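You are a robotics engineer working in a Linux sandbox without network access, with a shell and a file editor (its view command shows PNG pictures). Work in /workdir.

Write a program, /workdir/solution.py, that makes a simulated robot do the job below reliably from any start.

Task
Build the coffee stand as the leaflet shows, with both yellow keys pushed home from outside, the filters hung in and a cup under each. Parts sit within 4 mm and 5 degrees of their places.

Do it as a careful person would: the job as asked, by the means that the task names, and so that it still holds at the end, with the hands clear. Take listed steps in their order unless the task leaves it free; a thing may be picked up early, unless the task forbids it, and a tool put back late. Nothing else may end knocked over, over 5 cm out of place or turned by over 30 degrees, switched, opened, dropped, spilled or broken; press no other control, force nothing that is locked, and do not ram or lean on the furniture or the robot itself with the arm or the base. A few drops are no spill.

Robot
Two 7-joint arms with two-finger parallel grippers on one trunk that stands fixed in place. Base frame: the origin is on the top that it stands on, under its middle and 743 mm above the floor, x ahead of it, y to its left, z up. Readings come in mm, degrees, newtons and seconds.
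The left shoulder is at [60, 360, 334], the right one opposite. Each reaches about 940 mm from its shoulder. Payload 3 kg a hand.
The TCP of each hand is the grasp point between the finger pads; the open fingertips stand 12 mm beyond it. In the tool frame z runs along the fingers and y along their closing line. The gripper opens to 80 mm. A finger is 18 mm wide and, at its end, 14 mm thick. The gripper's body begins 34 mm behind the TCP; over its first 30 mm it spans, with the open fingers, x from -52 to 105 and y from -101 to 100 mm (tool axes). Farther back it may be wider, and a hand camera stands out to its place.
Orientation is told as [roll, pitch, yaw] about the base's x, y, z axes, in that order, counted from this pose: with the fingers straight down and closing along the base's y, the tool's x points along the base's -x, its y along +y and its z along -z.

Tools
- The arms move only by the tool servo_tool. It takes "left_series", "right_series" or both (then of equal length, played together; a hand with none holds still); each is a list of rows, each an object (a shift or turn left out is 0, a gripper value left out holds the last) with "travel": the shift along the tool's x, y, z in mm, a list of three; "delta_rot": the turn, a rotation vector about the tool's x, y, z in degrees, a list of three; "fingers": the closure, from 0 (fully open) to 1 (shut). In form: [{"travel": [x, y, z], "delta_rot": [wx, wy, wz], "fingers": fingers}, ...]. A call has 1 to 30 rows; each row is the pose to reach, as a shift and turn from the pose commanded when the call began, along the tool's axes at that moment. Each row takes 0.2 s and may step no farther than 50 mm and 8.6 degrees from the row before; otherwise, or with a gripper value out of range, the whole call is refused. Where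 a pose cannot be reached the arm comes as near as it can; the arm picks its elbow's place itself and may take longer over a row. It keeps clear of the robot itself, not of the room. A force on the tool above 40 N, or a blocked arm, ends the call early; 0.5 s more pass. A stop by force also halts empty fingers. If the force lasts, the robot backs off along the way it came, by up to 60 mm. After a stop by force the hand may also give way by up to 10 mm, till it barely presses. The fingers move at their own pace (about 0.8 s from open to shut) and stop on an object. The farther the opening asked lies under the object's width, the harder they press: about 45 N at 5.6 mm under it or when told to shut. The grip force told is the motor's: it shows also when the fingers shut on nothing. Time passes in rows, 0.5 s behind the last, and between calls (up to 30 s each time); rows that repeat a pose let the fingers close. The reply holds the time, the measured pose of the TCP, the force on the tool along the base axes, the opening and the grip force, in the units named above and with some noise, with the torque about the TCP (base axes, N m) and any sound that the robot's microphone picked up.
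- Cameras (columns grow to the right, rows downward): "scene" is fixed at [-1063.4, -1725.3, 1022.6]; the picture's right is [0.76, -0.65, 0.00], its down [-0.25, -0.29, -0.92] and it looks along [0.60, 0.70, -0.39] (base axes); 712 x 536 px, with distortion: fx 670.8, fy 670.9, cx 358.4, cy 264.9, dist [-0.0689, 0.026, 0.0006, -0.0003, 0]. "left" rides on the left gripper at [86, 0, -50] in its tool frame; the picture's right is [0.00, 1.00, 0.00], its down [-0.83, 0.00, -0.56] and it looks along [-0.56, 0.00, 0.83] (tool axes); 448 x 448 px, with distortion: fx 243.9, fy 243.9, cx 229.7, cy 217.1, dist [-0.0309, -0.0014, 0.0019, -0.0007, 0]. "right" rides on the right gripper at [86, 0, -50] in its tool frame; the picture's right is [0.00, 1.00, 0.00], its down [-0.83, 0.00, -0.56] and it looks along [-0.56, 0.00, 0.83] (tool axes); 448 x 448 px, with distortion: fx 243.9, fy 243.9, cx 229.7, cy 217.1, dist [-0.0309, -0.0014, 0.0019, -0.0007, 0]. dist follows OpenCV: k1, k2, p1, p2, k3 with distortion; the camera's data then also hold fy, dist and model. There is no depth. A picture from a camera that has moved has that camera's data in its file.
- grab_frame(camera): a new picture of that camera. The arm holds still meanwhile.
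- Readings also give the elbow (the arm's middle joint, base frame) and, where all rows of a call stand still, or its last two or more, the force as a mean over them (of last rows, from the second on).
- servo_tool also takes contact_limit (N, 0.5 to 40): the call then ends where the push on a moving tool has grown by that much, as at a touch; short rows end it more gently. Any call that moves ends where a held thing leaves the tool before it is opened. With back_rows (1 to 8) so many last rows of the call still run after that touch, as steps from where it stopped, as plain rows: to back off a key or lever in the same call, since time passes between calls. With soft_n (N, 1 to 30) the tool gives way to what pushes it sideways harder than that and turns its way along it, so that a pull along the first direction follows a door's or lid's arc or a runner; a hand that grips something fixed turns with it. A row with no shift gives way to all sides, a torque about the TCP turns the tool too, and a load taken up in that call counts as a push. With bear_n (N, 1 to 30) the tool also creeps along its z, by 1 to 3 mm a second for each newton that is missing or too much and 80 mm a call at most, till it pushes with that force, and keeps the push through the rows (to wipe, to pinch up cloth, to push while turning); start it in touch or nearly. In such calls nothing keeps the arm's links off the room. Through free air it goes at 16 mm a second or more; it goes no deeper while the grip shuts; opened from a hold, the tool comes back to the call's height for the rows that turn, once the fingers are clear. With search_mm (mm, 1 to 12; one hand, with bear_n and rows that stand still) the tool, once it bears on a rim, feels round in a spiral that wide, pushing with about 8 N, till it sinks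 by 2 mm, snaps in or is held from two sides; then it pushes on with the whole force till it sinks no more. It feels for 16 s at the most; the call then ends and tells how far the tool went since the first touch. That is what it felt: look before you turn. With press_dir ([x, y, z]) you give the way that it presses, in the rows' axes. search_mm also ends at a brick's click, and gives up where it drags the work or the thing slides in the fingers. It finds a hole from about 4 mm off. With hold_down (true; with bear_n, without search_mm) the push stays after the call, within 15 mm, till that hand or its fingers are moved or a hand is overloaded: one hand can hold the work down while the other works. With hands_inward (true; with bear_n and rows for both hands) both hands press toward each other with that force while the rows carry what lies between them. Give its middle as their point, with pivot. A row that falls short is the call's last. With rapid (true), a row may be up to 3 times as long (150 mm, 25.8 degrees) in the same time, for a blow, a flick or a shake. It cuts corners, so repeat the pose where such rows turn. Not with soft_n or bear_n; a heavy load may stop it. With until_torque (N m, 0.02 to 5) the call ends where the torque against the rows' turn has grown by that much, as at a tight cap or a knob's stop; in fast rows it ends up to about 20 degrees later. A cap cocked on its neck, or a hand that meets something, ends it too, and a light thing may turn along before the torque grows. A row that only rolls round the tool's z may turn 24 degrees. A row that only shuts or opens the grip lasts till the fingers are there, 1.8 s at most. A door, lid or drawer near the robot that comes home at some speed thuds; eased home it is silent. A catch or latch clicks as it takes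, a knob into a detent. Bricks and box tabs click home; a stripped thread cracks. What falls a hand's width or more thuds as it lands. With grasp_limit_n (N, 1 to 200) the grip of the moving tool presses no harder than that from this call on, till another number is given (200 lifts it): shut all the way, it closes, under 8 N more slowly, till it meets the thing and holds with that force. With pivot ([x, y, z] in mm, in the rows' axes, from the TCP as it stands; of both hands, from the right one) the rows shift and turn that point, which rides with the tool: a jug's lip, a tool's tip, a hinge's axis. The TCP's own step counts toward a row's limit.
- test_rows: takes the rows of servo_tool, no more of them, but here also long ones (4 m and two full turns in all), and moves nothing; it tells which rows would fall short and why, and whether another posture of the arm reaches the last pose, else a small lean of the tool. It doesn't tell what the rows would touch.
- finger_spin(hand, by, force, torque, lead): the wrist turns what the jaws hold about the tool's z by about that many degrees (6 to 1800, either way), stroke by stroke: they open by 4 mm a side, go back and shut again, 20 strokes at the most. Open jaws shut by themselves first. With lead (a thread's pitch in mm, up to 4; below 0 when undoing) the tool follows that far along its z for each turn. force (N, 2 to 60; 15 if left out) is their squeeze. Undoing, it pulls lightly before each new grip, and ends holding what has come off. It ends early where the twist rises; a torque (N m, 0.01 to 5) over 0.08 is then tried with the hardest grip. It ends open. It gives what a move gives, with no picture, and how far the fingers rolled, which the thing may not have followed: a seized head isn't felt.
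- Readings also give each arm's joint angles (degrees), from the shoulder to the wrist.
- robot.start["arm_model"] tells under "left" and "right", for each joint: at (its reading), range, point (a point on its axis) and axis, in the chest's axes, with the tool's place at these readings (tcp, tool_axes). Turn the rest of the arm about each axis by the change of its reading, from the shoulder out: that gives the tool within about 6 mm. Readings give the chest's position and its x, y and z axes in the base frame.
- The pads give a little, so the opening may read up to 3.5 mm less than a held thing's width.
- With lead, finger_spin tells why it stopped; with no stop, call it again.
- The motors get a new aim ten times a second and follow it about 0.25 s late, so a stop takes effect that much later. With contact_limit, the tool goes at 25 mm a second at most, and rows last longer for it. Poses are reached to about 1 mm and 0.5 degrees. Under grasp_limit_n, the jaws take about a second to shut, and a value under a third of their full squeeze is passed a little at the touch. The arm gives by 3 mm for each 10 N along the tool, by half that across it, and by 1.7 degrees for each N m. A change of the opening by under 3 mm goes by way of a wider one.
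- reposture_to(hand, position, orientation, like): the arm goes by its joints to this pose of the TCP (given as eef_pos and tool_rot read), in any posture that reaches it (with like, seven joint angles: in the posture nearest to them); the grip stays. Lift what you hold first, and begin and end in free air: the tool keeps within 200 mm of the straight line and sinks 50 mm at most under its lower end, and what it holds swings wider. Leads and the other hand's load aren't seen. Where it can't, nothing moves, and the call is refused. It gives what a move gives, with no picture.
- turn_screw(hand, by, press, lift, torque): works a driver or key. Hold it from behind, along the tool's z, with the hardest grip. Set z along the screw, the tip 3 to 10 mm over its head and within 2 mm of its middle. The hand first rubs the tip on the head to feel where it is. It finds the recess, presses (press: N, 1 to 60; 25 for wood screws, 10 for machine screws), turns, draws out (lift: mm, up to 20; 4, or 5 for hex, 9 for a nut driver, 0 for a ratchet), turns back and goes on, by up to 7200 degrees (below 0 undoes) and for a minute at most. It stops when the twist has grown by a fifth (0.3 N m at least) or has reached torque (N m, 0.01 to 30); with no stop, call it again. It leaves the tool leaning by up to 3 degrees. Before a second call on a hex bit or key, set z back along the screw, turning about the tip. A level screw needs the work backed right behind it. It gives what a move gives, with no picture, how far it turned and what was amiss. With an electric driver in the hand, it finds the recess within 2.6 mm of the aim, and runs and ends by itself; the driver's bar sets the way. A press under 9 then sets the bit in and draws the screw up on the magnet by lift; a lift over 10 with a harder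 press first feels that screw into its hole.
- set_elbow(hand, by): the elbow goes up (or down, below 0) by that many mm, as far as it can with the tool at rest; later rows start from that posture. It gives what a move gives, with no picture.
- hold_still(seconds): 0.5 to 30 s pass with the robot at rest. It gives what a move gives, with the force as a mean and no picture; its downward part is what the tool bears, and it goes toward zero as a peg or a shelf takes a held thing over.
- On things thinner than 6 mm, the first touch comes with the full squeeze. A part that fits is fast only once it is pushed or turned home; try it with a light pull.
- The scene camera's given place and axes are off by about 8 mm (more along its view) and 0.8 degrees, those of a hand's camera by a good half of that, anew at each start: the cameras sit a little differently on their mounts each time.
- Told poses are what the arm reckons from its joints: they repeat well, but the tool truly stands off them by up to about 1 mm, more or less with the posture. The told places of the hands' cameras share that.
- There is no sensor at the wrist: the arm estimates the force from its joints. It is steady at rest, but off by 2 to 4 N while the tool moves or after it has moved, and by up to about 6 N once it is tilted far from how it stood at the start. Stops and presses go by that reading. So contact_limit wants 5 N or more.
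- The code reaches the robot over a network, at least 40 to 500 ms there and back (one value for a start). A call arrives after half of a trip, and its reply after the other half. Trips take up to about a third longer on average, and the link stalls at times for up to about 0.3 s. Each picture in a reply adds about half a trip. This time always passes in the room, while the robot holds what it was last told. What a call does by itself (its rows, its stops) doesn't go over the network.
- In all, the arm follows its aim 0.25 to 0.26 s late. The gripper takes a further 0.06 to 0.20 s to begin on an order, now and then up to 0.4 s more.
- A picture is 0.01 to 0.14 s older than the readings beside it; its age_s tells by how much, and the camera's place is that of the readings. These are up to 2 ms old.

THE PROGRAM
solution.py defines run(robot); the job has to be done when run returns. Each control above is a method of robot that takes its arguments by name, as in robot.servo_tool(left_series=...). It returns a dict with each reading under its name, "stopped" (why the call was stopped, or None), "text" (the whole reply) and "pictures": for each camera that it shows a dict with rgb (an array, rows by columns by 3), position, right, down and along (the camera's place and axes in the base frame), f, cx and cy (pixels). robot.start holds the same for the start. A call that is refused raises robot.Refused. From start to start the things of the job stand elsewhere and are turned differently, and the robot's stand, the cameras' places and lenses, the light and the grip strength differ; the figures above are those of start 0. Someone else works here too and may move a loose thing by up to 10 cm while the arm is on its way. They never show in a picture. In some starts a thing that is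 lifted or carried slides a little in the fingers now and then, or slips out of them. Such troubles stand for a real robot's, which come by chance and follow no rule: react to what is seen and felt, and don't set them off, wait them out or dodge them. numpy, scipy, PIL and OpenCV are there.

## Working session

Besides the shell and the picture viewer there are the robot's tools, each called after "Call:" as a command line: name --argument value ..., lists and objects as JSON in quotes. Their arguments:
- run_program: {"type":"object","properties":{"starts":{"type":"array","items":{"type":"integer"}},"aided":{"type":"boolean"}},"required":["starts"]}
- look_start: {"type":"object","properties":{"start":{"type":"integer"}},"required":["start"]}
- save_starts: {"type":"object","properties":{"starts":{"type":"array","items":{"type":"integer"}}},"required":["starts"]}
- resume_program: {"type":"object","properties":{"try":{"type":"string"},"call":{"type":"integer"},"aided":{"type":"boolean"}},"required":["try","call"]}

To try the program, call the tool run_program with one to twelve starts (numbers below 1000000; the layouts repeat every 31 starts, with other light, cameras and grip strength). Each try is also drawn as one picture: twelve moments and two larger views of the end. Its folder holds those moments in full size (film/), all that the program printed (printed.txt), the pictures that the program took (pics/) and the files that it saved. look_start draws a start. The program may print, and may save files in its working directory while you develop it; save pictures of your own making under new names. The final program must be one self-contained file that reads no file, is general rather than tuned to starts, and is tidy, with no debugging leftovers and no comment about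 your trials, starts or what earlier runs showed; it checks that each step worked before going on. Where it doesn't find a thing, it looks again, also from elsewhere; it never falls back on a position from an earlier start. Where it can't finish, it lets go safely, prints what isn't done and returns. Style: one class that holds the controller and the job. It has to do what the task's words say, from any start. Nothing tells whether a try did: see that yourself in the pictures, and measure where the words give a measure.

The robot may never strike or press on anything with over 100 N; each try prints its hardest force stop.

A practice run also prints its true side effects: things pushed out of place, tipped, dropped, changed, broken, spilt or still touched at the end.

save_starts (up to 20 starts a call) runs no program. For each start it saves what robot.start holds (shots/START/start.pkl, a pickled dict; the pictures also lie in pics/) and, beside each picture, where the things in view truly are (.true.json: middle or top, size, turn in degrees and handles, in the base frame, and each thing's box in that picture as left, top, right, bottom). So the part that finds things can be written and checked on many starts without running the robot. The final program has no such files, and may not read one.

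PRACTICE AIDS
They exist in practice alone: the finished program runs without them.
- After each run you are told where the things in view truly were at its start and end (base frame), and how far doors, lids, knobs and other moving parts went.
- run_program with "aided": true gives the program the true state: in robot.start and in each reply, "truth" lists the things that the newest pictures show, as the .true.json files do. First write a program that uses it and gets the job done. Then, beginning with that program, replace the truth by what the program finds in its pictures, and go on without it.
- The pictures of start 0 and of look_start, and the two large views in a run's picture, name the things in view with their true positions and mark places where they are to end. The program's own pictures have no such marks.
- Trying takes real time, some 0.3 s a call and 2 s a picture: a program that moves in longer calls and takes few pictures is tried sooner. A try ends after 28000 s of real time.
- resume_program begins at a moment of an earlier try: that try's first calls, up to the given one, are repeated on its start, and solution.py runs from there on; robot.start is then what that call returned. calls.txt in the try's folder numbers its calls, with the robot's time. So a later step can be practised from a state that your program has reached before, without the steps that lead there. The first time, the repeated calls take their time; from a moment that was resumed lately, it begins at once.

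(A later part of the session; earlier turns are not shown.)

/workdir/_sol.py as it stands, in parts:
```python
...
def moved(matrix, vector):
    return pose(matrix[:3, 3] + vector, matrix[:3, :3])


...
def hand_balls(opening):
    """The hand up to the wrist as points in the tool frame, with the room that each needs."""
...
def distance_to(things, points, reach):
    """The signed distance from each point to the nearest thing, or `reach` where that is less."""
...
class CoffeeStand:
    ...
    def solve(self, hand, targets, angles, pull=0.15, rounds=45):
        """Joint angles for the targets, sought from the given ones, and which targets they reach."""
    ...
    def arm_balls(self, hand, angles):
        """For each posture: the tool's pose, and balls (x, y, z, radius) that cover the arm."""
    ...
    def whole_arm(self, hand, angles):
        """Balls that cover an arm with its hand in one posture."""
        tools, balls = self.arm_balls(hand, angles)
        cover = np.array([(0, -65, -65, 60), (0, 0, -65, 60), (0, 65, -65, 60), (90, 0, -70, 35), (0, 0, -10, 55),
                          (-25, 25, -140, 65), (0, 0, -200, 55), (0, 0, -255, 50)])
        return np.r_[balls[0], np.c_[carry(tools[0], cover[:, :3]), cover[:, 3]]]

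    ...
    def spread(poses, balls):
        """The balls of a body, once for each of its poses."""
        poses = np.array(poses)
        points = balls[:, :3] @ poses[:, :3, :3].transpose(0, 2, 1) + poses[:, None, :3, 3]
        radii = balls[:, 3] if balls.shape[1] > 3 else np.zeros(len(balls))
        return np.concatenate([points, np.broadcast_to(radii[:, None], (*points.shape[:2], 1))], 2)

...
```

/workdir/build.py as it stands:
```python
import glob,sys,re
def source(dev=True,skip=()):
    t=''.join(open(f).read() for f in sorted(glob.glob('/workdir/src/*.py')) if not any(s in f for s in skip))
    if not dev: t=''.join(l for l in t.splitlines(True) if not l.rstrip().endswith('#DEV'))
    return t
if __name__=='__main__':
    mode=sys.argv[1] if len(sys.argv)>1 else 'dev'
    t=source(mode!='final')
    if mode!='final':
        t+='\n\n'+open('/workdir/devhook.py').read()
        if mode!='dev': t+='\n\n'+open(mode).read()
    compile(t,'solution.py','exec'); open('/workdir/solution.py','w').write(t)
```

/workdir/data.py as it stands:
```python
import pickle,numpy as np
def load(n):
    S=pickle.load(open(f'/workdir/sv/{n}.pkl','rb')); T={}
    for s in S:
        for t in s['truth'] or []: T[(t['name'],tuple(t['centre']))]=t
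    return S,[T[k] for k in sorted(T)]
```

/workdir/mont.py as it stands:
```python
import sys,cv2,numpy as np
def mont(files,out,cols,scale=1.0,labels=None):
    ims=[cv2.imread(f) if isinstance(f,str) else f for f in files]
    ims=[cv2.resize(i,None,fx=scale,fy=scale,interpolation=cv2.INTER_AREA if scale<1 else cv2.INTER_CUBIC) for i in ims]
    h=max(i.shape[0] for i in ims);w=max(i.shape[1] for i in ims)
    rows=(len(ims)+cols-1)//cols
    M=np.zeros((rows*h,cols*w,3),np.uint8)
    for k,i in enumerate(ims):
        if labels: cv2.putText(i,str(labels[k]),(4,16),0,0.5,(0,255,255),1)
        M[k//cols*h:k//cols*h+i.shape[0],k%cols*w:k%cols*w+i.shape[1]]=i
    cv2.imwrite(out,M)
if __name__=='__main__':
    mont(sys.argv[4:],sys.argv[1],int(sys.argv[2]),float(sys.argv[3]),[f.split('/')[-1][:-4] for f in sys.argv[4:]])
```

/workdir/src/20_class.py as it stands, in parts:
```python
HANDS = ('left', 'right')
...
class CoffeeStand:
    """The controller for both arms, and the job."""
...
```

Call:
run_program --starts '[1,2,25,28]' --aided true

```text
start 1: the program ran to its end; ended at 126 s after 188 calls; force stops 0; side effects: none; picture: runs/011_start1/film.png
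truly, at the start (base frame, mm): coffee stand base middle [219.0, -206.0, 15.0], turned -85.0 degrees; filter board middle [343.0, 45.0, 7.0], turned 1.0 degrees; painted upright middle [344.0, 199.0, 7.0], turned -2.0 degrees; tenon key middle [494.0, -105.0, 11.0], turned -172.0 degrees; enamel cup middle [404.0, -76.0, 29.0], turned -68.0 degrees; cloth filter middle [46.0, -688.0, 17.0], turned 147.0 degrees; painted upright middle [384.0, -429.0, 7.0], turned 10.0 degrees; tenon key middle [364.0, -208.0, 11.0], turned 0.0 degrees; enamel cup middle [395.0, -267.0, 29.0], turned 170.0 degrees; cloth filter middle [291.0, -680.0, 17.0], turned -6.0 degrees; leaflet middle [639.0, -200.0, 133.0], turned -90.0 degrees; filter drying rack middle [189.0, -563.0, 50.0], turned -92.0 degrees
truly, at the end (base frame, mm): coffee stand base middle [219.0, -206.0, 15.0], turned -85.0 degrees; filter board middle [343.0, 45.0, 7.0], turned 1.0 degrees; painted upright middle [344.0, 199.0, 7.0], turned -2.0 degrees; tenon key middle [494.0, -105.0, 11.0], turned -172.0 degrees; enamel cup middle [404.0, -76.0, 29.0], turned -68.0 degrees; cloth filter middle [46.0, -688.0, 17.0], turned 147.0 degrees; painted upright middle [384.0, -429.0, 7.0], turned 10.0 degrees; tenon key middle [364.0, -208.0, 11.0], turned 0.0 degrees; enamel cup middle [395.0, -267.0, 29.0], turned 170.0 degrees; cloth filter middle [291.0, -680.0, 17.0], turned -6.0 degrees; leaflet middle [639.0, -200.0, 133.0], turned -90.0 degrees

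start 2: the program ran to its end; ended at 162 s after 202 calls; force stops 0; side effects: none; picture: runs/011_start2/film.png
truly, at the start (base frame, mm): coffee stand base middle [237.0, -203.0, 15.0], turned -84.0 degrees; filter board middle [270.0, 63.0, 7.0], turned -1.0 degrees; painted upright middle [225.0, 209.0, 7.0], turned 17.0 degrees; tenon key middle [426.0, -87.0, 11.0], turned -80.0 degrees; enamel cup middle [417.0, -174.0, 29.0], turned -6.0 degrees; cloth filter middle [130.0, -556.0, 17.0], turned -109.0 degrees; painted upright middle [324.0, -457.0, 7.0], turned -3.0 degrees; tenon key middle [490.0, -78.0, 11.0], turned -76.0 degrees; enamel cup middle [458.0, -331.0, 29.0], turned 101.0 degrees; cloth filter middle [483.0, -593.0, 17.0], turned 78.0 degrees; filter drying rack middle [313.0, -567.0, 50.0], turned -93.0 degrees; leaflet middle [633.0, -254.0, 133.0], turned -89.0 degrees
truly, at the end (base frame, mm): coffee stand base middle [237.0, -203.0, 15.0], turned -84.0 degrees; filter board middle [270.0, 63.0, 7.0], turned -1.0 degrees; painted upright middle [225.0, 209.0, 7.0], turned 17.0 degrees; tenon key middle [426.0, -87.0, 11.0], turned -80.0 degrees; enamel cup middle [417.0, -174.0, 29.0], turned -6.0 degrees; cloth filter middle [130.0, -556.0, 17.0], turned -109.0 degrees; painted upright middle [324.0, -457.0, 7.0], turned -3.0 degrees; tenon key middle [490.0, -78.0, 11.0], turned -76.0 degrees; enamel cup middle [458.0, -331.0, 29.0], turned 101.0 degrees; cloth filter middle [483.0, -593.0, 17.0], turned 78.0 degrees; leaflet middle [633.0, -254.0, 133.0], turned -89.0 degrees; filter drying rack middle [313.0, -567.0, 50.0], turned -93.0 degrees

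start 25: the program ran to its end; ended at 27 s after 26 calls; force stops 3, the hardest at 40 N; side effects: none; picture: runs/011_start25/film.png
truly, at the start (base frame, mm): coffee stand base middle [283.0, -47.0, 15.0], turned -93.0 degrees; filter board middle [320.0, 190.0, 7.0], turned -3.0 degrees; painted upright middle [242.0, 329.0, 7.0], turned -17.0 degrees; tenon key middle [504.0, 15.0, 11.0], turned -71.0 degrees; enamel cup middle [436.0, 6.0, 29.0], turned 98.0 degrees; painted upright middle [226.0, -263.0, 7.0], turned -3.0 degrees; tenon key middle [437.0, -233.0, 11.0], turned 28.0 degrees; enamel cup middle [440.0, -163.0, 29.0], turned 176.0 degrees; cloth filter middle [519.0, -477.0, 17.0], turned -37.0 degrees; leaflet middle [639.0, -50.0, 133.0], turned -90.0 degrees; filter drying rack middle [375.0, -378.0, 50.0], turned -96.0 degrees
truly, at the end (base frame, mm): coffee stand base middle [197.0, -52.0, 15.0], turned -92.0 degrees; filter board middle [320.0, 190.0, 7.0], turned -3.0 degrees; painted upright middle [242.0, 329.0, 7.0], turned -17.0 degrees; tenon key middle [504.0, 15.0, 11.0], turned -71.0 degrees; enamel cup middle [436.0, 6.0, 29.0], turned 98.0 degrees; cloth filter middle [235.0, -450.0, 17.0], turned 114.0 degrees; painted upright middle [226.0, -263.0, 7.0], turned -3.0 degrees; tenon key middle [437.0, -233.0, 11.0], turned 28.0 degrees; enamel cup middle [440.0, -163.0, 29.0], turned 176.0 degrees; cloth filter middle [519.0, -477.0, 17.0], turned -37.0 degrees; filter drying rack middle [375.0, -378.0, 50.0], turned -96.0 degrees; leaflet middle [639.0, -50.0, 133.0], turned -90.0 degrees

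start 28: the program ran to its end; ended at 32 s after 25 calls; force stops 1, the hardest at 40 N; side effects: none; picture: runs/011_start28/film.png
truly, at the start (base frame, mm): coffee stand base middle [258.0, -46.0, 15.0], turned -90.0 degrees; filter board middle [232.0, 204.0, 7.0], turned 2.0 degrees; painted upright middle [242.0, 353.0, 7.0], turned -15.0 degrees; tenon key middle [375.0, 7.0, 11.0], turned -78.0 degrees; enamel cup middle [463.0, 97.0, 29.0], turned -69.0 degrees; painted upright middle [317.0, -310.0, 7.0], turned 10.0 degrees; tenon key middle [435.0, -230.0, 11.0], turned -132.0 degrees; enamel cup middle [460.0, -25.0, 29.0], turned -57.0 degrees; cloth filter middle [468.0, -522.0, 17.0], turned 17.0 degrees; leaflet middle [639.0, -50.0, 133.0], turned -90.0 degrees; filter drying rack middle [300.0, -418.0, 50.0], turned -97.0 degrees
truly, at the end (base frame, mm): coffee stand base middle [173.0, -73.0, 15.0], turned -89.0 degrees; filter board middle [232.0, 204.0, 7.0], turned 2.0 degrees; painted upright middle [242.0, 353.0, 7.0], turned -15.0 degrees; tenon key middle [375.0, 7.0, 11.0], turned -78.0 degrees; enamel cup middle [463.0, 97.0, 29.0], turned -69.0 degrees; cloth filter middle [187.0, -313.0, 56.0], turned -58.0 degrees; painted upright middle [317.0, -310.0, 7.0], turned 10.0 degrees; tenon key middle [435.0, -230.0, 11.0], turned -132.0 degrees; enamel cup middle [460.0, -25.0, 29.0], turned -57.0 degrees; cloth filter middle [468.0, -522.0, 17.0], turned 17.0 degrees; filter drying rack middle [300.0, -418.0, 50.0], turned -97.0 degrees
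```

```bash
cd /workdir && for n in 25 28; do cut -c1-250 runs/011_start$n/log.txt | grep -v "look l\|repos" | sed "s/'name': 'coffee stand base', //" | cut -c1-170; done; python3 - <<'E'
import pickle,collections,re
for n in (1,2):
    D=pickle.load(open(f'/workdir/runs/011_start{n}/data.pkl','rb'))
    print(len(D),collections.Counter(re.sub(r'row \d+: ','',(re.findall(r'\((.*?);',d['text']) or ['ok'])[0]) for d in D))
E
```

```text
[3 5s r4]   servo l {} [589.2, 243.3, 307.4] F [-0.9, -1.4, -0.2] op 60.0 
[5 8s r7]   servo l {} [282.9, -47.6, 129.0] F [-1.4, -0.4, -0.6] op 60.0 
[6 8s r8] base 0.7889754659628152 [283.3 -47.4  -0. ]
[7 10s r9]   servo l {} [283.0, -47.9, 50.7] F [-1.6, -4.7, -0.2] op 60.0 
[7 10s r9] G [283.3 -47.4  39. ]
[8 11s r11]   servo l {'contact_limit': 6} [283.2, -47.6, 39.6] F [-2.6, -1.5, 1.1] op 60.0 stopped in row 4 (left hand): the force on the tool changed by as much as was 
[9 13s r12]   hold_ r {'seconds': 1} [291.9, -691.5, 459.8] F [-0.5, -1.0, -2.3] op 80.0 
[10 14s r15]   servo l {} [283.3, -47.3, 39.6] F [-1.9, -1.8, 0.5] op 41.8 
[12 16s r19]   servo l {} [256.0, -46.6, 39.6] F [3.2, -2.7, 0.2] op 41.8 
[12 16s r19] [0.0, -0.1, -2.3] [0.42, -0.2, -0.02]
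[13 16s r20] [{'centre': [257.0, -47.0, 15.0], 'size': [310.0, 130.0, 30.0], 'yaw': -92.0, 'tilt': 0, 'foot_top_z': [0.0, 30.0]}]
[14 18s r22]   servo l {} [223.6, -46.9, 39.8] F [4.7, 0.2, 0.1] op 41.8 
[14 18s r22] [-0.1, 0.2, -2.5] [0.16, -0.39, -0.03]
[15 18s r24] [{'centre': [226.0, -47.0, 15.0], 'size': [310.0, 130.0, 30.0], 'yaw': -93.0, 'tilt': 0, 'foot_top_z': [0.0, 30.0]}]
[16 20s r27]   servo l {} [193.0, -48.0, 39.5] F [3.6, -0.8, -1.3] op 41.8 
[16 20s r27] [0.1, 0.2, -2.8] [-0.25, -0.22, 0.05]
[17 20s r28] [{'centre': [196.0, -48.0, 15.0], 'size': [310.0, 130.0, 30.0], 'yaw': -93.0, 'tilt': 0, 'foot_top_z': [0.0, 30.0]}]
[18 21s r30]   servo l {} [191.3, -48.4, 39.5] F [-4.8, 0.0, -1.3] op 41.8 stopped in row 2 (left hand): the force on the tool passed its limit at 40 N (the readings are 
[18 21s r30] [0.3, 0.3, -2.9] [0.12, -0.32, -0.04]
[19 21s r31] [{'centre': [194.0, -48.0, 15.0], 'size': [310.0, 130.0, 30.0], 'yaw': -93.0, 'tilt': 0, 'foot_top_z': [0.0, 30.0]}]
[20 22s r33]   servo l {} [191.5, -50.0, 39.6] F [-2.7, 0.4, -2.0] op 41.8 stopped in row 2 (left hand): the force on the tool passed its limit at 40 N (the readings are 
[20 22s r33] [0.2, 0.2, -2.1] [-0.17, -0.19, -0.04]
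[21 22s r34] [{'centre': [195.0, -50.0, 15.0], 'size': [310.0, 130.0, 30.0], 'yaw': -92.0, 'tilt': 0, 'foot_top_z': [0.0, 30.0]}]
[22 23s r36]   servo l {} [194.8, -51.5, 39.6] F [-1.0, -0.4, -1.9] op 41.8 stopped in row 3 (left hand): the force on the tool passed its limit at 40 N (the readings are
[22 23s r36] [0.1, 0.2, -2.2] [0.23, -0.55, 0.01]
[23 23s r38] [{'centre': [197.0, -52.0, 15.0], 'size': [310.0, 130.0, 30.0], 'yaw': -92.0, 'tilt': 0, 'foot_top_z': [0.0, 30.0]}]
[24 25s r39]   servo l {} [193.7, -51.9, 39.5] F [-2.8, -1.8, -0.8] op 59.7 
[25 27s r40]   servo l {} [193.2, -51.3, 160.1] F [-1.4, -2.4, -1.1] op 59.7 
[2 4s r3]   servo l {} [528.3, 213.4, 297.5] F [0.0, 0.7, 1.0] op 60.1 
[4 8s r7]   servo l {} [294.7, -47.1, 123.8] F [0.3, 0.8, -0.6] op 60.1 
[5 8s r8] base 0.5781175386538064 [259.3 -44.8  -0. ]
[6 10s r10]   servo l {} [258.9, -44.9, 53.4] F [-0.8, 0.6, -0.6] op 60.1 
[6 10s r10] G [259.3 -44.8  41.6]
[7 12s r11]   servo l {'contact_limit': 6} [259.3, -45.6, 42.0] F [0.7, -0.1, 2.3] op 60.1 stopped in row 4 (left hand): the force on the tool changed by as much as was a
[8 14s r14]   hold_ r {'seconds': 1} [292.3, -691.7, 459.3] F [-1.1, -0.3, 0.6] op 80.0 
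[9 16s r16]   servo l {} [259.2, -45.7, 42.2] F [0.8, -4.0, -0.8] op 41.7 
[11 18s r19]   servo l {} [231.6, -44.2, 42.1] F [6.7, 1.2, -0.3] op 41.7 
[11 18s r19] [0.1, 23.7, -0.3] [0.29, -0.24, 0.07]
[12 18s r21] [{'centre': [232.0, -44.0, 15.0], 'size': [310.0, 130.0, 30.0], 'yaw': -90.0, 'tilt': 0, 'foot_top_z': [0.0, 30.0]}]
[13 20s r24]   servo l {} [200.0, -45.3, 42.0] F [6.3, 4.0, 2.9] op 41.7 
[13 20s r24] [-0.1, 24.0, -0.4] [0.22, -0.26, 0.35]
[14 20s r25] [{'centre': [202.0, -45.0, 15.0], 'size': [310.0, 130.0, 30.0], 'yaw': -90.0, 'tilt': 0, 'foot_top_z': [0.0, 30.0]}]
[15 22s r28]   servo l {} [167.8, -45.5, 42.1] F [5.5, 4.0, 3.4] op 41.7 
[15 22s r28] [-0.1, 24.2, -0.4] [0.56, -0.2, -0.01]
[16 22s r29] [{'centre': [171.0, -45.0, 15.0], 'size': [310.0, 130.0, 30.0], 'yaw': -90.0, 'tilt': 0, 'foot_top_z': [0.0, 30.0]}]
[17 24s r32]   servo l {} [167.4, -75.0, 42.1] F [0.3, -2.9, -0.6] op 41.7 stopped in row 4 (left hand): the force on the tool passed its limit at 40 N (the readings are 
[17 24s r32] [0.0, 24.2, -0.4] [-0.07, -0.06, 0.03]
[18 24s r34] [{'centre': [171.0, -75.0, 15.0], 'size': [310.0, 130.0, 30.0], 'yaw': -90.0, 'tilt': 0, 'foot_top_z': [0.0, 30.0]}]
[19 26s r36]   servo l {} [167.1, -74.9, 43.8] F [-2.0, 0.5, 11.2] op 42.1 
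[19 26s r36] [0.9, 24.4, 9.1] [0.33, 0.0, -0.38]
[20 26s r37] [{'centre': [173.0, -73.0, 15.0], 'size': [310.0, 130.0, 30.0], 'yaw': -89.0, 'tilt': 0, 'foot_top_z': [0.0, 30.0]}]
[21 28s r38]   servo l {} [169.0, -74.5, 44.9] F [-1.1, 0.7, 0.8] op 0.0 stopped in row 1 (left hand): the held thing left the tool; the commanded pose is now the measure
[21 28s r38] [0.1, 24.1, 9.9] [-0.02, -0.14, -0.07]
[22 28s r39] [{'centre': [173.0, -73.0, 15.0], 'size': [310.0, 130.0, 30.0], 'yaw': -89.0, 'tilt': 0, 'foot_top_z': [0.0, 30.0]}]
[23 30s r41]   servo l {} [169.2, -74.8, 44.9] F [-0.5, 0.3, -0.9] op 59.7 
[24 32s r44]   servo l {} [169.0, -74.8, 165.1] F [-0.3, 0.1, -1.2] op 59.7 
132 Counter({"the arm would meet the robot's body": 51, 'ok': 38, 'joint 4 at its end (1 is at the shoulder)': 22, 'joint 2, 4 at its end (1 is at the shoulder)': 15, 'joint 4, 5 at its end (1 is at the shoulder)': 3, 'joint 4, 7 at its end (1 is at the shoulder)': 2, 'joint 5 at its end (1 is at the shoulder)': 1})
140 Counter({'ok': 76, 'the arm would meet the other arm': 30, "the arm would meet the robot's body": 16, 'the arm is stretched': 10, 'joint 4 at its end (1 is at the shoulder)': 4, 'joint 6 at its end (1 is at the shoulder)': 3, 'joint 7 at its end (1 is at the shoulder)': 1})
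```

```bash
cd /workdir
cat > t13.py <<'E'
from dev import *
import re
rows=[]
for n in (1,2):
    job=CoffeeStand(Record(start=pickle.load(open(f'runs/011_start{n}/start.pkl','rb'))))
    for d in pickle.load(open(f'runs/011_start{n}/data.pkl','rb')):
        m=re.findall(r'\(row (\d+): (.*?);',d['text']); k,why=(int(m[0][0]),m[0][1]) if m else (31,'ok')
        h=d['h']; q=d['q'][None]; Q=[q[0]]
        for i in range(1,min(k,30)+1):
            q,ok=job.solve(h,moved(d['T'],d['w']*i)[None],q,pull=0,rounds=4); Q.append(q[0])
        rows.append((n,h,why,k,np.array(Q),d['o'],d['T'],d['w']))
pickle.dump(rows,open('sv/limits.pkl','wb'))
print(np.degrees(job.arms['right'].limits))
for n,h,why,k,Q,o,T,w in rows:
    if 'ok' in why or 'stretched' in why: continue
    tools,balls=job.arm_balls(h,Q[-1:]); other=job.whole_arm(HANDS[h=='left'],o)
    outer=np.concatenate([balls[:,8:],job.spread(tools,hand_balls(80)[::3])],1)[0]
    def gaps(a,b):
        G=np.linalg.norm(a[:,None,:3]-b[None,:,:3],axis=2)-a[:,None,3]-b[None,:,3]; i,j=np.unravel_index(G.argmin(),G.shape); return '%4d(%d,%d)'%(G.min(),min(i,9),j)
    tr=distance_to(job.things[:1],outer[:,:3],300)-outer[:,3]
    print(h[0],why[-22:] if 'meet' in why else why[:12].ljust(22),'%2d'%k,tools[0,:3,3].round(),'tilt%3d'%np.degrees(np.arccos(-T[2,2])),'oth',gaps(np.r_[balls[0,8:],outer[9:]],other),'own',gaps(outer[3:],balls[0,:6]),'trunk %4d(%d)'%(tr.min(),min(tr.argmin(),9)),np.degrees(Q[-1]).round()[[1,3,5]])
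E
python3 t13.py > v/o.txt; head -2 v/o.txt; grep "other arm" v/o.txt | head -30; grep "body" v/o.txt | awk 'NR%2'; grep "joint 4" v/o.txt | awk 'NR%3==0'
```

```text
[[-164.  -99. -164.    6. -164.  -33. -209.]
 [ 164.   99.  164.  174.  164.  179.  119.]]
l uld meet the other arm 13 [ 217. -280.  282.] tilt 19 oth   10(9,1) own  208(0,5) trunk   78(9) [ 20. 103.  54.]
l uld meet the other arm 22 [ 174. -302.  153.] tilt 19 oth  -11(9,1) own  208(0,5) trunk   29(9) [ 33. 105.  38.]
l uld meet the other arm 21 [ 232. -266.  219.] tilt 50 oth   -6(9,1) own  165(0,4) trunk   29(9) [ 27. 123. -24.]
l uld meet the other arm 25 [ 263. -180.  241.] tilt 50 oth    4(9,1) own  240(0,5) trunk   53(9) [ 15. 120.  67.]
l uld meet the other arm 30 [ 238. -202.  143.] tilt 50 oth    4(8,1) own  243(0,5) trunk   21(9) [ 29. 115.  68.]
l uld meet the other arm 19 [ 246. -275.  252.] tilt 20 oth   20(9,1) own  189(0,5) trunk   77(9) [ 26. 111.  42.]
l uld meet the other arm 18 [ 272. -264.  173.] tilt 20 oth   64(9,1) own  189(0,5) trunk   98(9) [ 27. 113.  30.]
l uld meet the other arm 20 [ 277. -270.  131.] tilt 20 oth   68(6,1) own  191(0,5) trunk   97(9) [ 31. 111.  26.]
l uld meet the other arm 18 [ 269. -224.  290.] tilt  0 oth   16(9,1) own  217(0,5) trunk   83(9) [ 15. 106.  60.]
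l uld meet the other arm 24 [ 242. -241.  176.] tilt  0 oth   10(9,1) own  218(0,5) trunk   51(9) [ 25. 109.  47.]
l uld meet the other arm 27 [ 260. -208.  277.] tilt 19 oth   10(9,1) own  223(0,5) trunk   78(9) [  7. 123.  37.]
l uld meet the other arm 23 [ 253. -202.  262.] tilt 35 oth   25(9,1) own  236(0,5) trunk   80(9) [ 12. 118.  57.]
l uld meet the other arm 23 [ 267. -190.  173.] tilt 35 oth   18(9,1) own  238(0,5) trunk   75(9) [ 20. 120.  50.]
l uld meet the other arm 23 [ 292. -196.  143.] tilt 35 oth   16(9,1) own  240(0,5) trunk   78(9) [ 25. 118.  48.]
l uld meet the other arm 28 [ 163. -215.  256.] tilt 49 oth   16(9,1) own  185(0,5) trunk   78(9) [ 17. 114.  67.]
l uld meet the other arm 13 [ 247. -248.  252.] tilt 20 oth   12(9,1) own  209(0,5) trunk   80(9) [24. 99. 65.]
l uld meet the other arm 11 [ 239. -207.  231.] tilt  0 oth    3(9,1) own  216(0,5) trunk   69(9) [ 15. 115.  51.]
l uld meet the other arm 16 [ 213. -229.  160.] tilt  0 oth   14(9,1) own  219(0,5) trunk   36(9) [ 24. 114.  43.]
l uld meet the other arm 20 [ 222. -256.  107.] tilt  0 oth   17(9,1) own  223(0,5) trunk   25(9) [ 34. 107.  41.]
l uld meet the other arm 24 [ 179. -214.  239.] tilt 35 oth   -2(9,1) own  236(0,5) trunk   50(9) [ 11. 125.  45.]
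l uld meet the other arm 20 [ 204. -302.  211.] tilt 49 oth   -6(9,1) own  204(0,5) trunk   53(9) [45. 80. 80.]
l uld meet the other arm  8 [ 336. -295.  226.] tilt 35 oth    5(9,1) own  238(0,5) trunk   64(9) [ 28. 100.  43.]
l uld meet the other arm  8 [ 343. -294.  193.] tilt 35 oth   13(9,1) own  239(0,5) trunk   71(9) [ 31. 100.  40.]
l uld meet the other arm  8 [ 352. -290.  178.] tilt 35 oth   17(9,1) own  239(0,5) trunk   81(9) [ 33. 100.  38.]
l uld meet the other arm 13 [ 310. -235.  161.] tilt 35 oth   22(9,1) own  240(0,5) trunk   70(9) [ 25. 115.  35.]
l uld meet the other arm 27 [307. -45. 224.] tilt 65 oth   14(9,1) own  237(0,5) trunk   78(9) [ 22. 116.  99.]
l uld meet the other arm 17 [ 294. -299.  215.] tilt 49 oth   11(9,1) own  191(0,5) trunk  -42(0) [ 48. 117.  -2.]
l uld meet the other arm 23 [ 251. -310.  134.] tilt 49 oth    4(9,1) own  191(0,5) trunk  -78(0) [ 58. 114.  -5.]
l uld meet the other arm 13 [ 246. -276.  265.] tilt 20 oth   12(9,1) own  214(0,5) trunk   80(9) [32. 83. 78.]
l uld meet the other arm 23 [ 186. -303.  145.] tilt 20 oth    7(6,1) own  214(0,5) trunk   17(9) [42. 86. 64.]
r  meet the robot's body 25 [ 335. -233.  147.] tilt 20 oth  422(3,5) own  110(3,1) trunk  113(6) [-18. 170.  35.]
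r  meet the robot's body 25 [ 229. -401.  310.] tilt 19 oth  451(3,5) own   62(9,0) trunk   70(9) [-68. 170.  91.]
r  meet the robot's body 25 [ 336. -409.  141.] tilt 19 oth  511(3,5) own   92(0,2) trunk  115(5) [-18. 170.  40.]
r  meet the robot's body 16 [ 257. -454.  355.] tilt  0 oth  438(3,5) own   52(9,0) trunk   82(9) [-77. 170.  78.]
r  meet the robot's body 15 [ 372. -422.  281.] tilt  0 oth  467(3,5) own  106(0,2) trunk  123(7) [-47. 170.  46.]
r  meet the robot's body 27 [ 289. -492.  110.] tilt 35 oth  592(0,6) own   96(3,0) trunk  108(6) [-10. 170.  41.]
r  meet the robot's body 25 [ 212. -207.  190.] tilt 35 oth  345(8,4) own  108(4,1) trunk  120(6) [-32. 170.  66.]
r  meet the robot's body 28 [ 284. -315.  154.] tilt 35 oth  435(3,5) own   89(0,2) trunk  112(5) [-22. 170.  58.]
r  meet the robot's body 15 [ 379. -389.  283.] tilt  0 oth  454(3,5) own  109(0,2) trunk  123(6) [-47. 170.  45.]
r  meet the robot's body 20 [ 398. -270.  242.] tilt  0 oth  411(3,5) own  109(4,1) trunk  119(6) [-35. 170.  31.]
r  meet the robot's body 12 [ 217. -252.  341.] tilt 19 oth  415(8,5) own   39(9,1) trunk   36(9) [-75. 170.  89.]
r  meet the robot's body 14 [ 303. -277.  295.] tilt 19 oth  437(3,5) own   97(9,0) trunk   99(9) [-56. 170.  68.]
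r  meet the robot's body  8 [ 272. -340.  288.] tilt 35 oth  465(0,5) own   67(9,0) trunk   66(9) [-55. 170.  82.]
r  meet the robot's body 20 [ 126. -349.  281.] tilt 64 oth  488(3,5) own    1(9,0) trunk   -9(9) [-39. 169. 114.]
r  meet the robot's body 28 [ 177. -353.   44.] tilt 64 oth  562(8,0) own  150(0,3) trunk   30(9) [ 22. 160.  64.]
r  meet the robot's body 18 [ 392. -440.  220.] tilt  0 oth  522(3,5) own   86(0,2) trunk  110(5) [-32. 170.  32.]
r  meet the robot's body 20 [ 354. -530.  196.] tilt  0 oth  568(3,5) own   75(0,2) trunk   98(5) [-28. 170.  30.]
r  meet the robot's body  8 [ 346. -210.  238.] tilt 20 oth  417(3,5) own  106(3,1) trunk  111(6) [-37. 170.  44.]
r  meet the robot's body 14 [ 259. -442.  329.] tilt 34 oth  436(3,5) own   40(9,0) trunk   50(9) [-65. 170.  86.]
r  meet the robot's body 16 [ 336. -447.  214.] tilt 34 oth  474(3,5) own   59(0,2) trunk   83(5) [-32. 170.  55.]
r  meet the robot's body 19 [ 272. -342.  309.] tilt 20 oth  450(3,5) own   62(9,0) trunk   80(9) [-64. 170.  80.]
r  meet the robot's body 25 [ 181. -362.   34.] tilt 50 oth  520(8,0) own  115(0,2) trunk   29(9) [ 14. 169.  48.]
r  meet the robot's body  6 [ 431. -270.  305.] tilt 35 oth  462(9,0) own   38(0,2) trunk   63(5) [-40. 170.  22.]
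r  meet the robot's body 19 [ 384. -380.  200.] tilt 35 oth  507(0,5) own   50(9,1) trunk   69(9) [-28. 170.   7.]
r  meet the robot's body 15 [ 389. -444.  196.] tilt 34 oth  449(0,6) own   71(9,1) trunk   74(9) [-27. 170.  15.]
r  meet the robot's body 28 [ 225. -246.   71.] tilt 50 oth  311(9,0) own   38(2,1) trunk   63(8) [  2. 170.  51.]
l  meet the robot's body 23 [ 227. -267.  129.] tilt 50 oth   27(9,1) own  176(0,4) trunk   24(9) [ 38. 124. -29.]
l  meet the robot's body 27 [181.  -5. 217.] tilt 50 oth  166(9,1) own  155(3,0) trunk   -5(9) [-12. 155.  57.]
l  meet the robot's body 23 [ 212. -100.  226.] tilt 20 oth   94(9,1) own  134(0,3) trunk  139(6) [ -7. 149.  23.]
l  meet the robot's body 27 [330.  76. 317.] tilt 19 oth  288(9,1) own  105(0,2) trunk  122(7) [-40. 170.  18.]
l  meet the robot's body 25 [ 170. -293.  131.] tilt 20 oth   13(6,1) own  210(0,5) trunk   -5(9) [37. 98. 51.]
l  meet the robot's body 23 [103.  -9. 212.] tilt 35 oth  193(9,1) own  102(3,0) trunk  -19(9) [-24. 165.  33.]
l  meet the robot's body 26 [ 197. -313.   59.] tilt 49 oth   95(9,1) own  205(0,5) trunk   33(9) [61. 73. 71.]
l  meet the robot's body 27 [ 197. -311.   72.] tilt 20 oth   14(6,1) own  214(0,5) trunk   18(9) [50. 82. 60.]
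r joint 4 at i           14 [ 304. -136.  318.] tilt 19 oth  340(8,5) own   86(3,1) trunk  109(6) [-57. 170.  50.]
r joint 4, 7 a           25 [ 150. -270.  291.] tilt 35 oth  349(8,5) own   35(9,1) trunk   42(9) [-62. 170. 101.]
r joint 4 at i           16 [ 397. -244.  245.] tilt  0 oth  413(3,5) own  111(4,1) trunk  120(6) [-34. 170.  29.]
r joint 4 at i           17 [ 415. -239.  287.] tilt 19 oth  435(3,5) own  107(3,0) trunk  112(6) [-38. 170.  25.]
r joint 4 at i            8 [ 302. -214.  320.] tilt 20 oth  406(8,5) own   87(9,1) trunk  107(9) [-60. 170.  64.]
r joint 4 at i           24 [ 332. -193.  152.] tilt 20 oth  406(8,0) own  100(3,1) trunk  107(6) [-18. 170.  32.]
r joint 4 at i           18 [ 319. -602.  239.] tilt  0 oth  504(0,5) own   99(0,2) trunk  119(7) [-33. 170.  29.]
r joint 4, 7 a           14 [ 403. -286.  214.] tilt 35 oth  468(0,5) own   25(0,2) trunk   50(5) [-28. 170.   9.]
r joint 4, 5 a           13 [ 379. -348.  173.] tilt 34 oth  376(0,5) own   26(9,1) trunk   55(9) [-28. 170.  12.]
l joint 4 at i           15 [275.  46. 261.] tilt 35 oth  276(9,1) own   90(3,0) trunk  104(6) [-33. 170.  14.]
```

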